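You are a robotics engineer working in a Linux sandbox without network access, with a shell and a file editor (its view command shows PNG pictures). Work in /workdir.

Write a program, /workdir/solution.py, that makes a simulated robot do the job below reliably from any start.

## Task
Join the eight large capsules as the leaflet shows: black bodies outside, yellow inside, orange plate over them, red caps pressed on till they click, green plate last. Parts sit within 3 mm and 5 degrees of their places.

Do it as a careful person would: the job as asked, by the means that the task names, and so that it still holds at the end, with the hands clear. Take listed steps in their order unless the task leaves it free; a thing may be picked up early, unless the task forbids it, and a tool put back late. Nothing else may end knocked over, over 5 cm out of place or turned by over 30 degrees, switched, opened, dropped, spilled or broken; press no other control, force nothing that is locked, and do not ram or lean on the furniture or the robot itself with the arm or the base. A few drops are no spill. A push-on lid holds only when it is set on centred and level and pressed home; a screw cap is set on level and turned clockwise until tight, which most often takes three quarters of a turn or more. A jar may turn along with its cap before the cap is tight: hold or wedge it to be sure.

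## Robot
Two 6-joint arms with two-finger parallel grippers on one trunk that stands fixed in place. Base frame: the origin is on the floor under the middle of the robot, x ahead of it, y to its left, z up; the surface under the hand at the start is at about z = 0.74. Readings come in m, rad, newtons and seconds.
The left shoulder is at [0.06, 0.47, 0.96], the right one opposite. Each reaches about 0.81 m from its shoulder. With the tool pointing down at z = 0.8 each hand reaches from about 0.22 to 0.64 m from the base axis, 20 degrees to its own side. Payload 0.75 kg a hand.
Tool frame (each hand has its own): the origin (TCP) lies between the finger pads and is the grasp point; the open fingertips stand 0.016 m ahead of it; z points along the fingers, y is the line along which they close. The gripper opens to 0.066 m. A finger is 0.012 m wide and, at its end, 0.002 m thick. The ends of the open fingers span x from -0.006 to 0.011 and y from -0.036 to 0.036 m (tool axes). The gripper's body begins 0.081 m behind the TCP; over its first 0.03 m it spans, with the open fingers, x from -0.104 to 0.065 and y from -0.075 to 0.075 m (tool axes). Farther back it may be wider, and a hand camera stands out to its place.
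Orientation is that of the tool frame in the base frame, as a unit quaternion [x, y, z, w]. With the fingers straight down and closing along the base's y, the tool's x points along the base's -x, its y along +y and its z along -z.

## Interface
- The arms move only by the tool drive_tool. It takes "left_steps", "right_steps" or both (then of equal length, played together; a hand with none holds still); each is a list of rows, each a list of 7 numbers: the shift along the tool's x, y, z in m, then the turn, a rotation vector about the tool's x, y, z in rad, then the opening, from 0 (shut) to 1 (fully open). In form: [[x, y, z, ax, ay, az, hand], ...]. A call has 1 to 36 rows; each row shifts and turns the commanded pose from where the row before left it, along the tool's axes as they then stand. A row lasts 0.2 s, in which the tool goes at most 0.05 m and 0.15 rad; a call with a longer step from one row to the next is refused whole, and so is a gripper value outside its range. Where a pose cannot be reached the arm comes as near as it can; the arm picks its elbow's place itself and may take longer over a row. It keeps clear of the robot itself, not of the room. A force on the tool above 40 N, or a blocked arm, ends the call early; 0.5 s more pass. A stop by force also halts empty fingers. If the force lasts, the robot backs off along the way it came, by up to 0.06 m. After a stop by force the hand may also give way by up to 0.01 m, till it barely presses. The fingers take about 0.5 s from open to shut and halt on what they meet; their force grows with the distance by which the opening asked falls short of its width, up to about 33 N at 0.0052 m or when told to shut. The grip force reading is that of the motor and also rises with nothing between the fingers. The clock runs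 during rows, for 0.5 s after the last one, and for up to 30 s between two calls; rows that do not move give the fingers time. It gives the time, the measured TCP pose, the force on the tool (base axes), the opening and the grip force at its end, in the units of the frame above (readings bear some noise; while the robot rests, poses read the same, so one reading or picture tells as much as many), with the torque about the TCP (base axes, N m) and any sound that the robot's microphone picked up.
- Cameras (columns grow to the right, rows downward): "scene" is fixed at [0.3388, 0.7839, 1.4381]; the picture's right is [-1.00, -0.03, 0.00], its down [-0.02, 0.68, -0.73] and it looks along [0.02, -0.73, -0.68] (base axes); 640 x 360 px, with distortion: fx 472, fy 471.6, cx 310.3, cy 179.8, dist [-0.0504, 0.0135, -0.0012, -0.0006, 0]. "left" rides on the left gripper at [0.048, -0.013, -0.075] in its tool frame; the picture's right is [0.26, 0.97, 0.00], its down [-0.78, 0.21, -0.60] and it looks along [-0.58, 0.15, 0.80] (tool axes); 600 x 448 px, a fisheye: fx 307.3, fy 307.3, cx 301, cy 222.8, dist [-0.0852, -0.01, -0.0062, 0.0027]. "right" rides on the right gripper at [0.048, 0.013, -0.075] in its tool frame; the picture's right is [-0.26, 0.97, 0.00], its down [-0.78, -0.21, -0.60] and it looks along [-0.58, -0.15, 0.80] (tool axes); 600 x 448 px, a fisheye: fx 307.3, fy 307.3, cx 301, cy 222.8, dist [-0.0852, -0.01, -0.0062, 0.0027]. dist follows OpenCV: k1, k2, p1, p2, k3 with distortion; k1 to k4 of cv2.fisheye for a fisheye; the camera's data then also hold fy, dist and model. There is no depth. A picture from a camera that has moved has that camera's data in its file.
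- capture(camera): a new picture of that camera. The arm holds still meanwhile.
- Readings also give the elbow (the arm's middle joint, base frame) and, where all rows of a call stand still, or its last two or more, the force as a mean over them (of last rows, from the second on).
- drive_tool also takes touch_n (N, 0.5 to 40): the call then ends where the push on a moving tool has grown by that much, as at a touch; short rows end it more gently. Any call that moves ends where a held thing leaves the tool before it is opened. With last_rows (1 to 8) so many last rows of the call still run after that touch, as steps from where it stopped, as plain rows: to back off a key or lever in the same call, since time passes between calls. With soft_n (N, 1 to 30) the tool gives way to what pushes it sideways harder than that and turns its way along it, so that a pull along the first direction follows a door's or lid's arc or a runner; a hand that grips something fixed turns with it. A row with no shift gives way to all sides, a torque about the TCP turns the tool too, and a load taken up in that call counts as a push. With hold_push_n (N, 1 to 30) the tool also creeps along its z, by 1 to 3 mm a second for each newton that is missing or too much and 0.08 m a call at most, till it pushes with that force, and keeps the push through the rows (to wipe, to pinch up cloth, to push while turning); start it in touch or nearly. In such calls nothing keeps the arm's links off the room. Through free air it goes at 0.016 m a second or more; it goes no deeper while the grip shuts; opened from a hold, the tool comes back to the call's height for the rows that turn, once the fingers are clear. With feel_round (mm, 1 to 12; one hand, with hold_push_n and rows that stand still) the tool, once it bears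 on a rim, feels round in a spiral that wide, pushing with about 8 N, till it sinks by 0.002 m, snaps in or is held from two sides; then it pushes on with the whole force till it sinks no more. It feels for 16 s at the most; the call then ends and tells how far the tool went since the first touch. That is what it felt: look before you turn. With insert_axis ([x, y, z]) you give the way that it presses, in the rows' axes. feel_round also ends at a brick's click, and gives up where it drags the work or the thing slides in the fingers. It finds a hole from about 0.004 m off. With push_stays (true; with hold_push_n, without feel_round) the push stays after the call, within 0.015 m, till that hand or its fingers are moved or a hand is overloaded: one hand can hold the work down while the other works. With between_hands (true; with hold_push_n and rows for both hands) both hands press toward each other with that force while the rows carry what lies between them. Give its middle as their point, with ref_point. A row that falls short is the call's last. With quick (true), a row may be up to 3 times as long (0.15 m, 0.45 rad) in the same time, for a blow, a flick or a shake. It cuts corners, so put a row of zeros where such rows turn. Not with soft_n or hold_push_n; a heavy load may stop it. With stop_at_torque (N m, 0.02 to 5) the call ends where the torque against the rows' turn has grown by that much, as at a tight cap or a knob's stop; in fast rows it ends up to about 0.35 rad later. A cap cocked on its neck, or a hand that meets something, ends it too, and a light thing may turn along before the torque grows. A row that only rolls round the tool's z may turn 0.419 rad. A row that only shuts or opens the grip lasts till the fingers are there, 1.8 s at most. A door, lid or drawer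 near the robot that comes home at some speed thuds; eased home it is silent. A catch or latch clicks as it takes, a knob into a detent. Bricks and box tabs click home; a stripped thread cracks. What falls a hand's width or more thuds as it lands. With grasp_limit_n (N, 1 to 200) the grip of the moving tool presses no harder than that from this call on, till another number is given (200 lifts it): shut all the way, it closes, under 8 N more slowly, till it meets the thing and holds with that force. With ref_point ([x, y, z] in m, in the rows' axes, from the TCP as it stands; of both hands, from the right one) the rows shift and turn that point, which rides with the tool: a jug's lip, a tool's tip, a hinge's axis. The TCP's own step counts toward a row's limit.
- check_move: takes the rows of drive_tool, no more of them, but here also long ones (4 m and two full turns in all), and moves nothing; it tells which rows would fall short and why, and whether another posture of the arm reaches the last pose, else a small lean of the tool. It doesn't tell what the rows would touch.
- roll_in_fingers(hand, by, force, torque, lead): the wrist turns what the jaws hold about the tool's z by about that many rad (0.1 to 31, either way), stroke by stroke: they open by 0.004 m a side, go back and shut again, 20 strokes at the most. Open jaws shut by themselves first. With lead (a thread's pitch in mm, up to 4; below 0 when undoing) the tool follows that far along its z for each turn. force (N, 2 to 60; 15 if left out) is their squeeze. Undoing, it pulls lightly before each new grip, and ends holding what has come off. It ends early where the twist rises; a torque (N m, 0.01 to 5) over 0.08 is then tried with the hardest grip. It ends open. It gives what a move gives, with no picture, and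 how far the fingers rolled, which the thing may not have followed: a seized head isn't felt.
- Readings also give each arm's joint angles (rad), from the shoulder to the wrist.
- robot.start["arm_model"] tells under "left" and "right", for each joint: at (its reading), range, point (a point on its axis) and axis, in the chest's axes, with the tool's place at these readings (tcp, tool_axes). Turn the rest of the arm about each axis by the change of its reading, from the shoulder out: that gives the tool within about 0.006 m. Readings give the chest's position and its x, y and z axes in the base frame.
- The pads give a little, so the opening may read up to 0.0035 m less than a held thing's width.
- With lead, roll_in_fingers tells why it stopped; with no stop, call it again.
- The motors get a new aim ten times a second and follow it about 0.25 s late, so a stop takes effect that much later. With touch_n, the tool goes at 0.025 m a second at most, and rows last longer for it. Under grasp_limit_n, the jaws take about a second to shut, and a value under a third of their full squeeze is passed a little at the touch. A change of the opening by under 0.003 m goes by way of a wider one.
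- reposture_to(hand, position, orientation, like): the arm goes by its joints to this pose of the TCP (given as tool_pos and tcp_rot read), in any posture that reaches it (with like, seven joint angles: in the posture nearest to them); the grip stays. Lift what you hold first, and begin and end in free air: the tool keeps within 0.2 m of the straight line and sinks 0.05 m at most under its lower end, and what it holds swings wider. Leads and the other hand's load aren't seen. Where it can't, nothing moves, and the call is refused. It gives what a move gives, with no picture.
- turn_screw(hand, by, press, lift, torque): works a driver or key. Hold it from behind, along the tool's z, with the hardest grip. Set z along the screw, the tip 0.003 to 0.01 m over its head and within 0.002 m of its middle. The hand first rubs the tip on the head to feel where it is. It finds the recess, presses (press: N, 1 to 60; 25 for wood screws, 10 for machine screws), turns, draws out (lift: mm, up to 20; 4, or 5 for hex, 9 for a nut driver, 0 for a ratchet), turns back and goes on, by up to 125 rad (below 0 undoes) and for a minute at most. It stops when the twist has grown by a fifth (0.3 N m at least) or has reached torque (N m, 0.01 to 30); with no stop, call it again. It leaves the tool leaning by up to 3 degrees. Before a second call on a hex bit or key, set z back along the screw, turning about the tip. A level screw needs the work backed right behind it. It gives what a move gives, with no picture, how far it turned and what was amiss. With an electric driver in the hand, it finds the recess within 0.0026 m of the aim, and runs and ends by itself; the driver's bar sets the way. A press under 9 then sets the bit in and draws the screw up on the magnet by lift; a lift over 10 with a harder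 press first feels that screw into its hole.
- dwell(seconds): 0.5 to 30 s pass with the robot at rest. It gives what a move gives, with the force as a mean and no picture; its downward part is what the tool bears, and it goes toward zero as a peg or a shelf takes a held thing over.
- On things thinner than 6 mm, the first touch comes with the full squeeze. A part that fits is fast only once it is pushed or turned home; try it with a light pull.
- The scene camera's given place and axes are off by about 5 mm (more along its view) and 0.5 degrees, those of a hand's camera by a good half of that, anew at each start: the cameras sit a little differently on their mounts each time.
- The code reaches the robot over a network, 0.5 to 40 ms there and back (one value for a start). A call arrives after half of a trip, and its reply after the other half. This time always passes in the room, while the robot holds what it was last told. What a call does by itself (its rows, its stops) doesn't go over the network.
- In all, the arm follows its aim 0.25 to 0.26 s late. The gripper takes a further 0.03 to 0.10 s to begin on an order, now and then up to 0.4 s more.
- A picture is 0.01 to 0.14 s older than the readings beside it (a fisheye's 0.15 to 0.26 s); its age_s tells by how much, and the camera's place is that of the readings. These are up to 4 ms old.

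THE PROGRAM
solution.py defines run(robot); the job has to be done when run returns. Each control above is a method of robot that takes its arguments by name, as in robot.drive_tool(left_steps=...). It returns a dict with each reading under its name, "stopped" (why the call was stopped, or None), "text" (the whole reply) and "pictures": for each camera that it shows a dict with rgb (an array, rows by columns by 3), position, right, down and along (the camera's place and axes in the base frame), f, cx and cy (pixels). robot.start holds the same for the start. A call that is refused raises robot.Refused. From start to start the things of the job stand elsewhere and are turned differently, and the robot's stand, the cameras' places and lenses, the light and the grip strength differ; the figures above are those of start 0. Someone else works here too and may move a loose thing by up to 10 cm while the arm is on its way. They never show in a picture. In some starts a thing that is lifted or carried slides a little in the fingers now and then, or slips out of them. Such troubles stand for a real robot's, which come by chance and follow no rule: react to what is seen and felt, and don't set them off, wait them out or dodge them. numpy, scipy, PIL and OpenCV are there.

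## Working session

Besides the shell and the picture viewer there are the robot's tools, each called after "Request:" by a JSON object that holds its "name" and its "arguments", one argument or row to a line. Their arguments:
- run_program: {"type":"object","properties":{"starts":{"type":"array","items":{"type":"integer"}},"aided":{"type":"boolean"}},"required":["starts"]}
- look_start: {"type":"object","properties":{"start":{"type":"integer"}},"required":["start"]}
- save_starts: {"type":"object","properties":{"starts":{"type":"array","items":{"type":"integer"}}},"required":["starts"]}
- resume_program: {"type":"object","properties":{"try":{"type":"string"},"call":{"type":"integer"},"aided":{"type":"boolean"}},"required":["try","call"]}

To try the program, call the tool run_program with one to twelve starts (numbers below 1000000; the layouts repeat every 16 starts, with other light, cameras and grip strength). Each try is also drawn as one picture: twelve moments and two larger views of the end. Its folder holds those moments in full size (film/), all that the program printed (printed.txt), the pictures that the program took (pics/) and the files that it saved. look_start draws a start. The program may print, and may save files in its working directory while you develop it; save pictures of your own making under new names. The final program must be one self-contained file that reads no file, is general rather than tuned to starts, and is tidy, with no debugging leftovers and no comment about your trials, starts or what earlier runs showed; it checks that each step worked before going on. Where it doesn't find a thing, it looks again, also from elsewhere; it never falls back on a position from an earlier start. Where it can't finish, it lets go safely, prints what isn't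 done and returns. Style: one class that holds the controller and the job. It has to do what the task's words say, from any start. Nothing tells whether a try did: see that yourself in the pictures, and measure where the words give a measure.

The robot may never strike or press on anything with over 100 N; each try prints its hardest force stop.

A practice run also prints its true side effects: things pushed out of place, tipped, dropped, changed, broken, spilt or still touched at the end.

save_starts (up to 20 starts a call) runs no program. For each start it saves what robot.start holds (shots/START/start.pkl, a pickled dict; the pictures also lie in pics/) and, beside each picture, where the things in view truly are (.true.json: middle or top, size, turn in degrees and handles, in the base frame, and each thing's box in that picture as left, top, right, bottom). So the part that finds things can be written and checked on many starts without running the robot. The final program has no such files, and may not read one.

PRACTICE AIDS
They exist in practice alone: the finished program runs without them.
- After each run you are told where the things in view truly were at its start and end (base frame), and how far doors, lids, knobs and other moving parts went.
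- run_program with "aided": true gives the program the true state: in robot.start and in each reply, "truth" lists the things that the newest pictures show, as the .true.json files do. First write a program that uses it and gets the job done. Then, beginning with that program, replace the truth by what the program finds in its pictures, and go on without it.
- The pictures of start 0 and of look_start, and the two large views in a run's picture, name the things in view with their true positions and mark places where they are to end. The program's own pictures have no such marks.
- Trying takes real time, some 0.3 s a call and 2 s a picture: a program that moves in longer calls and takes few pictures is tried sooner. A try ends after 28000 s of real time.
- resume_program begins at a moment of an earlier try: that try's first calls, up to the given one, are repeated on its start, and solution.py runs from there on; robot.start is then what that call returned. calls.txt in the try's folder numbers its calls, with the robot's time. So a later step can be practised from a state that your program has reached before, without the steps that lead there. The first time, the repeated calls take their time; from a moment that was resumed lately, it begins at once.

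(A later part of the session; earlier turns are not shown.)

```bash
cd /workdir; ls; wc -l src/*.py; cat dev/wrap.py
```

```text
dev
pics
runs
shots
solution.py
src
start0
v
   132 src/a_geometry.py
   211 src/b_vision.py
   118 src/c_kit.py
    94 src/d_room.py
   277 src/e_parts.py
   151 src/f_robot.py
   122 src/g_motion.py
   176 src/h_plan.py
   201 src/i_find.py
   245 src/j_handle.py
   123 src/k_job.py
  1850 total
"""Development wrapper: logging, truth comparison, checkpoints."""
import sys; sys.path.insert(0,'/workdir/dev')
from sol import *
import sol, pickle, json, os, re, time, glob, io, traceback
np.set_printoptions(suppress=True,linewidth=200,precision=1)
OS={0:(.47,.01),3:(.47,.01),6:(.47,.01),1:(.52,.11),2:(.52,-.04),4:(.52,-.04),9:(.52,-.04),5:(.57,.11),7:(.47,-.09),11:(.47,-.09),8:(.52,.06),10:(.52,.06),12:(.52,.06),13:(.52,-.09),14:(.57,.01),15:(.52,.01)}
KIND={'large charcoal capsule body':'black','large turmeric capsule body':'yellow','large red cap':'red','large middle plate':'orange','large capping plate':'green'}
LOG=open('dev.log','w',buffering=1) if re.search(r'start\d+',os.getcwd()) else sys.stdout
class Spy:
    def __init__(s,robot,n=0): s.robot=robot; s.start=robot.start; s.n=n; s.truth=None; s.raw=None; s.t=robot.start.get('time',0); s.pic=0; s.last=robot.start
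    def __getattr__(s,name):
        if name=='Refused': return s.robot.Refused
        def f(**k):
            r=getattr(s.robot,name)(**k); s.n+=1; s.t=r.get('time',s.t); s.last=r
            if name=='capture': s.raw=r['pictures'][k['camera']]; s.truth=r.get('truth'); s.pic+=1
            extra=[l for l in r['text'].split('\n') if not re.match(r'(time|left|right|chest|truth)',l)] if name!='capture' else []
            extra=[l for l in extra if l!='heard: snap' and not l.startswith('stops so far')]
            extra+=[l for l in r['text'].split('\n') if 'out of reach' in l]
            if extra: print('   #%d'%s.n,extra,file=LOG)
            return r
        return f
class P(pickle.Pickler):
    def persistent_id(s,o):
        for k,v in SHAPES.items():
            if o is v: return k
class U(pickle.Unpickler):
    def persistent_load(s,k): return SHAPES[k]
def mm(v): return '('+','.join('%.1f'%x for x in np.asarray(v)*1e3)+')'
class Dev(CapsuleJob):
    stop_after=99
    def __init__(s,robot):
        s.start_no=int(re.search(r'start(\d+)',os.getcwd()).group(1)); s.resumed=False
        if robot.start['time']>0.5:
            for f in sorted(glob.glob(f'/workdir/runs/*_start{s.start_no}/state_*.pkl'),reverse=True):
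                if abs(float(f.split('_t')[-1][:-4])-robot.start['time'])<0.06: break
            else: raise Exception('no state for time %s'%robot.start['time'])
            s.__dict__.update(U(open(f,'rb')).load()); s.robot=Spy(robot,int(f.split('state_')[-1].split('_')[0])); s.reply=robot.start; s.resumed=True
            for t in s.things:
                for k,v in dict(clicked=t.seated,brought_out=0,judged_at=np.zeros(3)).items(): t.__dict__.setdefault(k,v)
        else: super().__init__(Spy(robot))
        s.O=np.r_[OS[s.start_no%16],0]; os.makedirs('looks',exist_ok=True)
    def say(s,*a): print('%4d %5.0f'%(s.robot.n,s.robot.t),*a,file=LOG)
    def checkpoint(s):
        P(open('state_%d_t%.2f.pkl'%(s.robot.n,s.robot.t),'wb')).dump({k:v for k,v in s.__dict__.items() if k not in ('robot','reply')})
    def true(s,thing,frame=None):
        frame=thing.pose if frame is None else frame
        c=[t for t in s.robot.truth or [] if KIND.get(t['name'])==thing.kind]
        if not c: return ''
        t=min(c,key=lambda t:np.linalg.norm(t['centre']-s.O-frame[:3,3]))
        return 'true-est%s tilt %d/%d'%(mm(t['centre']-s.O-frame[:3,3]),t['tilt'],np.degrees(tilt_of(frame)))
    def begin(s):
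        if s.resumed: return
        super().begin(); s.say('base err',mm(inverse(s.base)[:3,3]-s.O),'things',' '.join('%s%s'%(t.kind[0],tuple((t.pose[:2,3]*1e3).round().astype(int).tolist())) for t in s.things))
    def look(s,arm):
        p=super().look(arm); s.last_look=None
        P(open('looks/%d.pkl'%s.robot.n,'wb')).dump(dict(raw={**s.robot.raw,'rgb':cv2.imencode('.png',s.robot.raw['rgb'])[1]},camera=p.camera,tool=s.tool(arm),side=arm.side,truth=s.robot.truth,gap=s.reply[arm.side+'_finger_gap'],O=s.O,white=np.median(arm.whites or [(5.35,.1,.03)],0),things=s.things,held=arm.held,in_hand=getattr(arm,'in_hand',None),caller=sys._getframe(1).f_code.co_name))
        f=s.fits.get('look')
        if f is not None and s.robot.n>40 and (f.score<15 or np.linalg.norm(f.step[:3])>0.003): s.say('   look sc %d sh %.2f step'%(f.score,f.share),mm(f.step[:3]))
        return p
    @property
    def fits(s): return FITS
    def do_step(s,i):
        s.checkpoint()
        if i>=s.stop_after: raise KeyboardInterrupt
        s.say('STEP',i,STEPS[i][0]); super().do_step(i)
        if i in s.seated: s.say('  seated',s.true(s.seated[i],pose(STEPS[i][1])))
    def fetch(s,p): s.say('  FETCH'); super().fetch(p)
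    def inspect(s,thing):
        super().inspect(thing); t=thing; s.say('  inspect',mm(t.pose[:3,3]),'lead %.2f'%t.lead,s.true(t))
    def route(s,*a,**k):
        m=super().route(*a,**k)
        if m is None: s.say('  no route'); return m
        tool=m.start@inverse(m.grip)
        s.say('  route',m.arm.side,'cost %.1f'%m.cost,'final' if m.final else 'via '+mm(m.places[0][:3,3]),'pitch %d'%np.degrees(np.arcsin(-tool[2,0]))); return m
    def confirm(s,arm,thing):
        before=thing.pose[:3,3].copy()
        try: super().confirm(arm,thing)
        finally: s.say('  confirm',s.score(thing),'moved',mm(thing.pose[:3,3]-before),s.true(thing))
    def score(s,thing):
        f=FITS.get('fit_plate'); return ('sc %d sh %.2f'%(f.score,f.share) if f else '') if thing.kind in PLATES else 'sc %.2f'%FITS.get('matched',0)
    def measure_hold(s,arm):
        before=arm.in_hand.copy(); super().measure_hold(arm); th=s.carried(arm)[0]; f=FITS['fit_plate' if th.kind in PLATES else 'fit_held']
        d=difference(before,arm.in_hand)
        s.say('  hold gap %.1f sc %d sh %.2f'%(s.reply[arm.side+'_finger_gap']*1e3,f.score,f.share),'chg',mm(d[:3]),np.degrees(d[3:]),s.true(th))
    def settle(s,arm,tool,points,within,axis=UP):
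        n=s.robot.n; super().settle(arm,tool,points,within,axis); s.say('  settle n',s.robot.n-n,mm((apply(s.tool(arm),points)-apply(tool,points)).mean(0)))
    def tell_rest(s,arm,part,picture):
        n=s.robot.n; a='%d lead %.2f'%(np.degrees(tilt_of(part.pose)),part.lead); super().tell_rest(arm,part,picture)
        if s.robot.n>n: s.say('  SIDE',a,'-> %d lead %.2f'%(np.degrees(tilt_of(part.pose)),part.lead),'calls',s.robot.n-n)
    def loosen(s,plate,seat):
        s.say('  LOOSEN',mm(plate.pose[:3,3]-seat),'tilt %.1f'%np.degrees(plate.pose[2,1])); super().loosen(plate,seat)
    def open_hand(s,arm,gap):
        if sys._getframe(1).f_code.co_name=='loosen':
            f=sys._getframe(1).f_locals; force=np.round(s.reply[arm.side+'_wrist_force']).astype(int).tolist(); s.look(arm); t=[t for t in s.robot.truth if KIND.get(t['name'])=='green']
            s.say('   held at',arm.side,force,'y %.0f'%(apply(s.tool(arm),PAD)[1]*1e3),*[(mm(x['centre']-s.O-f['seat']),x['tilt']) for x in t])
        super().open_hand(arm,gap)
    def press_down(s,plate,seat):
        s.say('  PRESS',mm(plate.pose[:3,3]),'tilt %.1f'%np.degrees(tilt_of(plate.pose))); s.trace=[]; super().press_down(plate,seat); s.say('   pressed',plate.clicked,*s.trace)
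    def lower(s,arm,place,depth,is_home):
        s.trace=[]; c=s.clicks; left=super().lower(arm,place,depth,is_home); s.say('  lower left %.1f'%(left*1e3),'click'*(s.clicks-c),' '.join(dict.fromkeys(s.trace))); return left
    def bear_down(s,arm,force,shift):
        super().bear_down(arm,force,shift); s.trace.append('P%d%s'%(force,np.round(s.reply[arm.side+'_wrist_force']).astype(int).tolist()))
    def straighten(s,body,seat):
        s.say('  STRAIGHTEN',mm(body.pose[:3,3]-seat)); super().straighten(body,seat)
    def is_seated(s,p,thing,seat):
        ok=super().is_seated(p,thing,seat)
        if not ok or thing.kind in PLATES: s.say('  is_seated',ok,s.score(thing),s.true(thing,pose(seat)))
        return ok
    def attempt(s,action,*a):
        def act(*a):
            try: action(*a)
            except Exception as e: s.say('SETBACK',getattr(action,'__name__',''),e); raise
        return super().attempt(act,*a)
    def check_grip(s,arm):
        super().check_grip(arm)
        if sys._getframe(1).f_code.co_name=='to_go':
            f=sys._getframe(2).f_locals; s.trace.append('%s%.0f'%(mm((s.tool(arm)@arm.in_hand-f['place'])[:3,3]),s.reply[arm.side+'_wrist_force'][2]))
    def search_for(s,kind):
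        s.say('SEARCH',kind); super().search_for(kind); s.say('  found',[mm(t.pose[:3,3]) for t in s.loose(kind)])
    def gets_hemmed_in(s,thing):
        h=super().gets_hemmed_in(thing)
        if h: s.say('EARLY',thing.kind,mm(thing.pose[:3,3]))
        return h
import collections
FITS=collections.defaultdict(lambda:SimpleNamespace(score=-1,share=-1,step=np.zeros(6)))
def tap(name):
    inner=getattr(sol,name)
    def f(*a,**k):
        r=inner(*a,**k); FITS['matched' if name=='matched' else sys._getframe(1).f_code.co_qualname.split('.<')[0].split('.')[-1]]=r[0] if name=='matched' else r; return r
    setattr(sol,name,f)
for name in ('fit','search','matched'): tap(name)
sol.SPARE_ATTEMPTS=9
sol.print=lambda *a: print(*a) if a[0][:4] in ("done","not ") else None
def drops(job):
    kind,seat,depth=STEPS[17]
    if job.steps_left() not in ([],[17]): return
    th=[t for t in job.things if t.kind=='green'][0]; ok=not job.steps_left(); job.seated[17]=th; th.seated=True; rnd=np.random.default_rng(job.start_no)
    for n in range(6):
        def trial():
            nonlocal ok
            was=ok; job.loosen(th,seat); ok=job.is_seated(job.view(job.nearest_arm(seat),seat,0.18),th,seat)
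            if th.doubt>1: ok=not job.unseated([17])
            caps=[round(t['centre'][2],3) for t in job.robot.truth if KIND.get(t['name'])=='red']
            job.say('DROP',was,ok,job.true(th,pose(seat)),caps)
        if not job.attempt(trial): job.recover(); ok=not job.unseated([17])
        if th.doubt>1 or not stands_at(th,seat): break
    for arm in job.arms: job.attempt(job.park,arm)
def run(robot,stop_after=99,extra=None):
    job=Dev(robot); job.stop_after=stop_after
    try: job.run(); extra and extra(job)
    except KeyboardInterrupt: print('halted')
    except Exception: traceback.print_exc(file=LOG); raise
```

```bash
cd /workdir; cat src/c_kit.py src/f_robot.py
```

```text
# ---------------------------------------------------------------------------------------------- the kit

TABLE, BOARD, RACK_TOP, PEG_TOP, STEEL_TOP, BASE_TOP, PIN_TOP = 0.74, 0.752, 0.766, 0.759, 0.764, 0.778, 0.814
BUILT_TOP, TABLE_EDGE = 0.805, -0.24
BOARD_MIDDLE, BOARD_HALF = np.array([-0.035, 0.0]), np.array([0.1593, 0.3145])
PLATE_HALF, STEEL_HALF, RACK_HALF = np.array([0.029, 0.098]), np.array([0.045, 0.11]), np.array([0.015, 0.0762])
HOLES = np.array([(x, y) for x in (0.014, -0.014) for y in (-0.054, -0.018, 0.018, 0.054)])
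PINS = np.array([(0, -0.084), (0, 0.084)])
RACKS = np.array([(-0.02, 0.22), (-0.11, 0.22)])
RACK_HOLES = np.array([(x, y + step) for x, y in RACKS for step in (-0.06, -0.02, 0.02, 0.06)])
PEGS = RACK_HOLES * [1, -1]
PLATE_RESTS = np.array([(-0.125, 0.0), (0.09, -0.213)])
RESTS = np.array([(x, y + step) for x, y in PLATE_RESTS for step in (-0.036, 0.036)])
REST_HALF, REST_TOP = np.array([0.024, 0.005]), 0.764
PAD = np.array([0.0036, 0.0, 0.0095])          # the point between the fingertips that holds a thing, tool frame
TIP, TIP_HALF = np.array([0.0036, 0.0, 0.0151]), np.array([0.0045, 0.0, 0.0])
HEADINGS = np.arange(48) * np.pi / 24


def corners(middle, half, heading=0.0):
    signs = np.array([(-1, -1), (1, -1), (1, 1), (-1, 1)])
    return signs * half @ spin(2, heading)[:2, :2].T + np.asarray(middle)[:2]


def ring_edges(centres, height, radius, kind, hole=True, count=12):
    angles = (np.arange(count) + 0.5) * 2 * np.pi / count
    spokes = np.c_[np.cos(angles), np.sin(angles), 0 * angles]
    return np.vstack([np.c_[spokes * radius + [x, y, height], -spokes if hole else spokes, np.full(count, kind)]
                      for x, y in centres])


def box_edges(centre, height, half, kind, step=0.008):
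    rows = []
    for axis in (0, 1):
        across, along, length = np.eye(3)[axis], np.eye(3)[1 - axis], half[1 - axis] - 0.004
        for side in (-1, 1):
            rows += [np.r_[np.r_[centre, height] + side * half[axis] * across + t * along, side * across, kind]
                     for t in np.linspace(-length, length, int(2 * length / step) + 2)]
    return np.array(rows)


def plate_edges(height, kind, hole, pin_hole):
    return np.vstack([box_edges((0, 0), height, PLATE_HALF, kind), ring_edges(HOLES, height, hole, kind),
                      ring_edges(PINS, height, pin_hole, kind, count=8)])


LANDMARKS = np.vstack([box_edges(BOARD_MIDDLE, BOARD, BOARD_HALF, TINT, 0.012),
                       *(box_edges(rack, RACK_TOP, RACK_HALF, WOOD) for rack in RACKS),
                       ring_edges(RACK_HOLES, RACK_TOP, 0.0074, WALL), ring_edges(PEGS, PEG_TOP, 0.0061, WOOD, False),
                       box_edges((0, 0), STEEL_TOP, STEEL_HALF, SHADE), box_edges((0, 0), BASE_TOP, PLATE_HALF, GREEN),
                       ring_edges(HOLES, BASE_TOP, 0.0076, GREEN, count=16)])


def way_to_hold(turns, holds, costs, width, gap):
    """A thing's poses in the hand when the pads, turned like that, are at these points of it, and the fingers' gaps."""
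    return SimpleNamespace(grips=inverse(pose(holds - turns @ PAD, turns)).reshape(-1, 4, 4), width=width, gap=gap,
                           costs=np.repeat(costs, len(turns)), release=min(width + 0.007, FULL_GAP))


def solid(profile, hold, rests, mouth=None):
    """A part that is round about its z and held at that height.

    The profile lists height over its middle and radius, in mm. The rests list the tilts at which it stays put, first
    upright and then on its side, each with the head start that it gets when they are told apart.
    """
    profile = np.array(profile) / 1e3
    radius, rings = profile[:, 1].max(), [ring_edges([(0, 0)], *ring, 0, False, 24) for ring in profile]
    slopes = unit(np.gradient(profile, axis=0))
    normals = [ring[:, 3:6] * rise - UP * flare for ring, (rise, flare) in zip(rings, slopes)]
    normals[0], normals[-1] = normals[0] * 0 - UP, normals[-1] * 0 + UP
    turns, shallow = hand_turn(0, np.arange(72) * np.pi / 36), np.array([0, 0.002])[:, None, None]
    across = way_to_hold(turns, hold * UP - shallow * turns[:, :, 2], [0, 0.3], 2 * radius, 2 * radius + 0.02)
    return SimpleNamespace(hull=np.vstack(rings)[:, :3], normals=np.vstack(normals), half=profile[-1, 0], radius=radius,
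                           rests=rests, mouth=mouth, tips=-profile[-1:, :1] * UP, spins=spin(2, HEADINGS),
                           ways=[across])


def plate(half, kind, hole):
    """A plate of that half thickness; it is held across or, far from the robot, between a hole and its end."""
    def pad_heights(turns, depth):
        return half - depth - (np.array([(-0.0048, 0, 0.0056), (0.0049, 0, 0.0056)]) @ turns[:, 2].T).min(0)

    turns, along = hand_turn(np.pi / 2, np.arange(-12, 13) * np.pi / 36), np.arange(-4, 5) * 0.012
    holds = along[:, None, None] * np.eye(3)[1] + pad_heights(turns, min(2 * half, half + 0.004))[:, None] * UP
    across = way_to_hold(turns, holds, 300 * along ** 2, 2 * PLATE_HALF[0], FULL_GAP)
    turns, ends = hand_turn(0, np.arange(-6, 7) * np.pi / 36), corners((0, 0), np.array([HOLES[0, 0], 0.079]))
    holds = np.c_[ends, np.zeros(4)][:, None] + pad_heights(turns, 0.006)[:, None] * UP
    by_end = way_to_hold(turns, holds, [3] * 4, 0.038, 0.046)
    rim = box_edges((0, 0), 0, PLATE_HALF, 0)[:, :3]
    return SimpleNamespace(hull=np.vstack([rim + half * UP, rim - half * UP]), half=half, ways=[across, by_end],
                           edges=plate_edges(half, kind, hole, 0.00445), tips=np.c_[PINS, [-half] * 2],
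                           spins=spin(2, np.array([0, np.pi])))


BODY = solid([(-17, 1.8), (-16.2, 3.8), (-14.5, 5.7), (-12.3, 6.7), (-10, 7), (16.9, 7), (16.95, 7), (17, 7)],
             0.009, [(0, 0.35), (np.pi / 2, 0)])
CAP = solid([(-10.2, 8.4), (-10.1, 8.4), (2.5, 8.4), (4.5, 8.1), (6.5, 7.2), (8.2, 5.7), (9.5, 3.6), (10.2, 1)],
            0.001, [(0, 0.03), (2.04, 0), (np.pi / 2, 0), (2.67, 0), (np.pi, 0.04)],
            ring_edges([(0, 0)], -0.0102, 0.0078, 0)[:, :3])
PARTS = {"yellow": BODY, "black": BODY, "red": CAP}
PLATES = {"orange": plate(0.003, ORANGE, 0.00785), "green": plate(0.0065, GREEN, 0.0087)}
SHAPES = {**PARTS, **PLATES}

SEATS = {"orange": 0.781 * UP, "green": 0.7905 * UP}
# The leaflet's steps: what goes where, and from how far above its seat it is guided.
STEPS = [*(("yellow", np.r_[HOLES[k], 0.781], 0.014) for k in (1, 2, 5, 6)),
         *(("black", np.r_[HOLES[k], 0.781], 0.014) for k in (0, 3, 4, 7)),
         ("orange", SEATS["orange"], 0.036),
         *(("red", np.r_[hole, 0.7945], 0.014) for hole in HOLES),
         ("green", SEATS["green"], 0.030)]
# How a plate may sit on its pins, from its seat: home, or stuck askew either way.
ON_PINS = [pose(), pose(0.011 * UP, spin(0, -0.1)), pose(0.011 * UP, spin(0, 0.1))]
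# How else a plate may lie, from flat on the table: propped up along a side or at an end, or on top of the fixture.
PROPPED = [*(pose(0.02 * abs(roll) * UP, spin(1, roll)) for roll in (-0.7, -0.35, 0.35, 0.7)),
           *(pose(0.02 * UP, spin(0, tilt)) for tilt in (-0.25, 0.25)), pose(0.045 * UP)]
COVERED = {"orange": ("yellow", "black"), "green": ("red",)}


# ---------------------------------------------------------------------------------------------- the job

# Spreads of an arm's errors: joint offsets, place of its foot, tool offset, and a part that varies with posture.
ERROR_SPREAD = np.r_[0.015, 0.015, 0.02, 0.04, 0.04, 0.04, 0.012, 0.012, 0.003,
                     [0.001] * 3, [0.004] * 3, [0.0009] * 3, [0.002] * 3]
LOCAL = slice(15, 21)
# Room wanted round the hand, and what a pose costs that has less.
MARGINS = ((0.0, np.inf), (0.002, 2.5), (0.004, 0.7), (0.008, 0.25))
# Places to look at on each arm's side when searching the table.
LOOKOUTS = ((-0.06, 0.08), (-0.06, 0.22), (0.03, 0.15), (0.06, 0.36),
            (-0.12, 0.38), (-0.16, 0.12), (0.1, 0.04), (0.14, 0.22))
# Offsets to try in turn when a thing does not enter its seat.
NUDGES = np.array([(0, 0), (0, 0), (1, 0), (-1, 0), (0, 1), (0, -1),
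                   (1.6, 1.6), (-1.6, -1.6), (1.6, -1.6), (-1.6, 1.6)]) * 1.2e-3
# Forces with which a thing is pressed home, one after the other, N.
PRESSES = (2, 4, 7, 10, 13)
# How far above its seat the green plate is safely on its pins.
SLIDE = 0.023
SPARE_ATTEMPTS = 24


class CapsuleJob:
    """Controls both arms and does the job. A step that does not work raises RuntimeError and is tried anew."""

    def __init__(self, robot):
        self.robot = robot
        self.reply = robot.start
        self.base = pose()
        self.arms = [self.new_arm(side) for side in ("left", "right")]
        self.working = None
        self.clicks = 0
        self.random = np.random.default_rng(0)
        self.things = []
        self.seated = {}
        self.last_place = np.zeros(3)
        self.unfound = dict.fromkeys(SHAPES, 0)
        self.evidence = {kind: np.zeros(TABLE_GRID.shape[:2], np.float32) for kind in PLATES}
        self.ground = np.full(MAP_SHAPE, PIN_TOP, np.float32)
        self.floor = floor_levels()
        self.bare = np.zeros(len(LEAFLET_STRIP), bool)

    # ------------------------------------------------------------------------------------------ where an arm is

    def new_arm(self, side):
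        model, mirror = self.reply["arm_model"][side], self.reply["arm_model"][side]["axis"][0][2]
        arm = SimpleNamespace(side=side, shoulder=np.add(self.reply["chest position"], model["point"][1]),
                              signs=np.array([mirror, 1, 1, mirror, 1, mirror]), opening=1.0, held=None,
                              errors=np.zeros(len(ERROR_SPREAD)), doubt=np.diag(ERROR_SPREAD ** 2),
                              sag=np.array([0, -0.01, 0, 0, 0, 0]), whites=[], measured=0)
        arm.joints = self.read_joints(arm)
        arm.aim, arm.order = chain(arm.shoulder, arm.joints)[0], arm.joints - arm.sag
        arm.mount = inverse(arm.aim) @ prepare(self.reply["pictures"][side]).camera
        arm.mount_doubt = np.diag([0.004] * 3 + [0.006] * 3) ** 2
        return arm

    def read_joints(self, arm):
        """The joint readings, refined by the finer reading of the tool's place."""
        joints = np.delete(self.reply[arm.side + "_joint angles"], 2) * arm.signs
        slopes = jacobian(arm.shoulder, joints)[:3]
        miss = self.reply[arm.side + "_tool_pos"] - chain(arm.shoulder, joints)[0][:3, 3]
        return joints + slopes.T @ np.linalg.solve(slopes @ slopes.T + 0.02 * np.eye(3), miss)

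    def tool(self, arm, joints=None, errors=None):
        """Where the tool truly is at these joint readings."""
        joints, errors = arm.joints if joints is None else joints, arm.errors if errors is None else errors
        tool = self.base @ chain(arm.shoulder, joints + errors[:6])[0] @ twist(errors[9:15])
        return pose(tool[:3, 3] + errors[6:9] + errors[15:18], turn_of(errors[18:]) @ tool[:3, :3])

    def joints_for(self, arm, tool):
        """The joint readings at which the tool is truly at these poses."""
        errors = arm.errors
        tool = pose(tool[..., :3, 3] - errors[6:9] - errors[15:18], turn_of(-errors[18:]) @ tool[..., :3, :3])
        return solve_joints(arm.shoulder, inverse(self.base) @ tool @ inverse(twist(errors[9:15]))) - errors[:6]

    def note_joints(self, arm):
        """Takes over the newest readings; what was learnt about the old posture fades."""
        joints = self.read_joints(arm)
        keep = np.ones(len(ERROR_SPREAD))
        keep[LOCAL] = np.exp(-np.linalg.norm(joints - arm.joints) / 0.8)
        arm.joints, arm.errors = joints, arm.errors * keep
        arm.doubt = arm.doubt * np.outer(keep, keep) + np.diag((1 - keep ** 2) * ERROR_SPREAD ** 2)

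    def hear(self, reply):
        self.clicks += bool(re.search(r"heard:.*(snap|click)", reply["text"]))
        return reply

    def take_picture(self, camera):
        return prepare(self.hear(self.robot.capture(camera=camera))["pictures"][camera])

    def hand_picture(self, arm):
        """A picture of the hand's camera with the fingers masked off."""
        picture, slices = self.take_picture(arm.side), finger_slices(self.reply[arm.side + "_finger_gap"])
        pieces = [np.vstack(pair) * [1, side, 1] for pair in zip(slices, slices[1:]) for side in (1, -1)]
        outlines = [contour(project(picture, apply(inverse(arm.mount), piece))) for piece in pieces]
        picture.free &= ~covered(picture.free.shape, outlines, 2)
        return picture

    def look(self, arm):
        """A picture of the hand's camera, whose true pose is measured on the fixture's edges."""
        picture = self.hand_picture(arm)
        camera = picture.camera = self.tool(arm) @ arm.mount
        slopes = np.array([difference(camera, self.tool(arm, errors=arm.errors + step) @ arm.mount) / 1e-5
                           for step in 1e-5 * np.eye(len(arm.errors))]).T
        spread = np.linalg.cholesky(slopes @ arm.doubt @ slopes.T)
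        bare = without(picture, self.things + self.carried(arm))
        found = search(bare, inverse(camera), rim_outline(LANDMARKS), spread, camera[:3, 3])
        if found.score >= 12 and found.share > 0.2:
            measured = inverse(twist(found.step, camera[:3, 3])) @ camera
            gain = arm.doubt @ np.linalg.solve(spread, slopes).T
            for _ in range(3):
                miss = difference(self.tool(arm) @ arm.mount, measured)
                arm.errors = arm.errors + gain @ np.linalg.solve(spread, miss)
            arm.doubt = arm.doubt - gain @ (np.eye(6) - np.linalg.inv(found.information)) @ gain.T
        picture.camera = bare.camera = self.tool(arm) @ arm.mount
        if picture.camera[2, 3] > BOARD + 0.2:
            arm.whites += board_colour(bare)
        add_colour_maps(picture, arm.whites)
        return picture

    def carried(self, arm):
        """What the hand holds, as a list, with its pose brought up to date."""
        if arm.held:
            arm.held.pose = self.tool(arm) @ arm.in_hand
        return [arm.held] if arm.held else []

    def measure_mount(self, arm, picture):
        """Measures where the camera sits from the fingers in its picture."""
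        spread, pivot = np.linalg.cholesky(arm.mount_doubt), arm.mount[:3, 3]
        found = best_fit(picture, inverse(arm.mount), finger_outline(arm.opening * FULL_GAP), spread, pivot,
                         lattice(*[(-1.5, 0, 1.5)] * 3, 0, 0, 0), blurs=(6, 4, 2.5, 1.5, 1, 0.8, 0.6), noise=0.6)
        if found.share > 0.65:
            arm.measured += 1
            arm.mount = inverse(twist(found.step, pivot)) @ arm.mount
            arm.mount_doubt = spread @ np.linalg.inv(found.information) @ spread.T

    def place_fixture(self, picture, tilt):
        """Searches the table for the fixture in a picture whose camera may be off by about that tilt."""
        orange = PLATES["orange"].edges + np.r_[PLATE_RESTS[0], REST_TOP + 0.003, [0] * 4]
        outline = rim_outline(np.vstack([LANDMARKS, orange]))
        spread, pivot = np.diag([0.03, 0.03, 0.012, tilt, tilt, 0.08]), STEEL_TOP * UP
        guesses = [pose((x, y, 0)) for x in np.arange(0.38, 0.67, 0.07) for y in np.arange(-0.21, 0.22, 0.07)]
        results = [search(picture, inverse(picture.camera) @ guess, outline, spread, pivot, 1500) for guess in guesses]
        found, guess = max(zip(results, guesses), key=lambda pair: pair[0].score)
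        if found.share < 0.22 or found.score < 100:
            return False
        fixture = guess @ twist(found.step, pivot)
        middle = apply(fixture, pivot)
        self.base = inverse(pose(middle * [1, 1, 0], spin(2, np.arctan2(fixture[1, 0], fixture[0, 0]))))
        picture.camera = inverse(fixture) @ picture.camera
        return True
```

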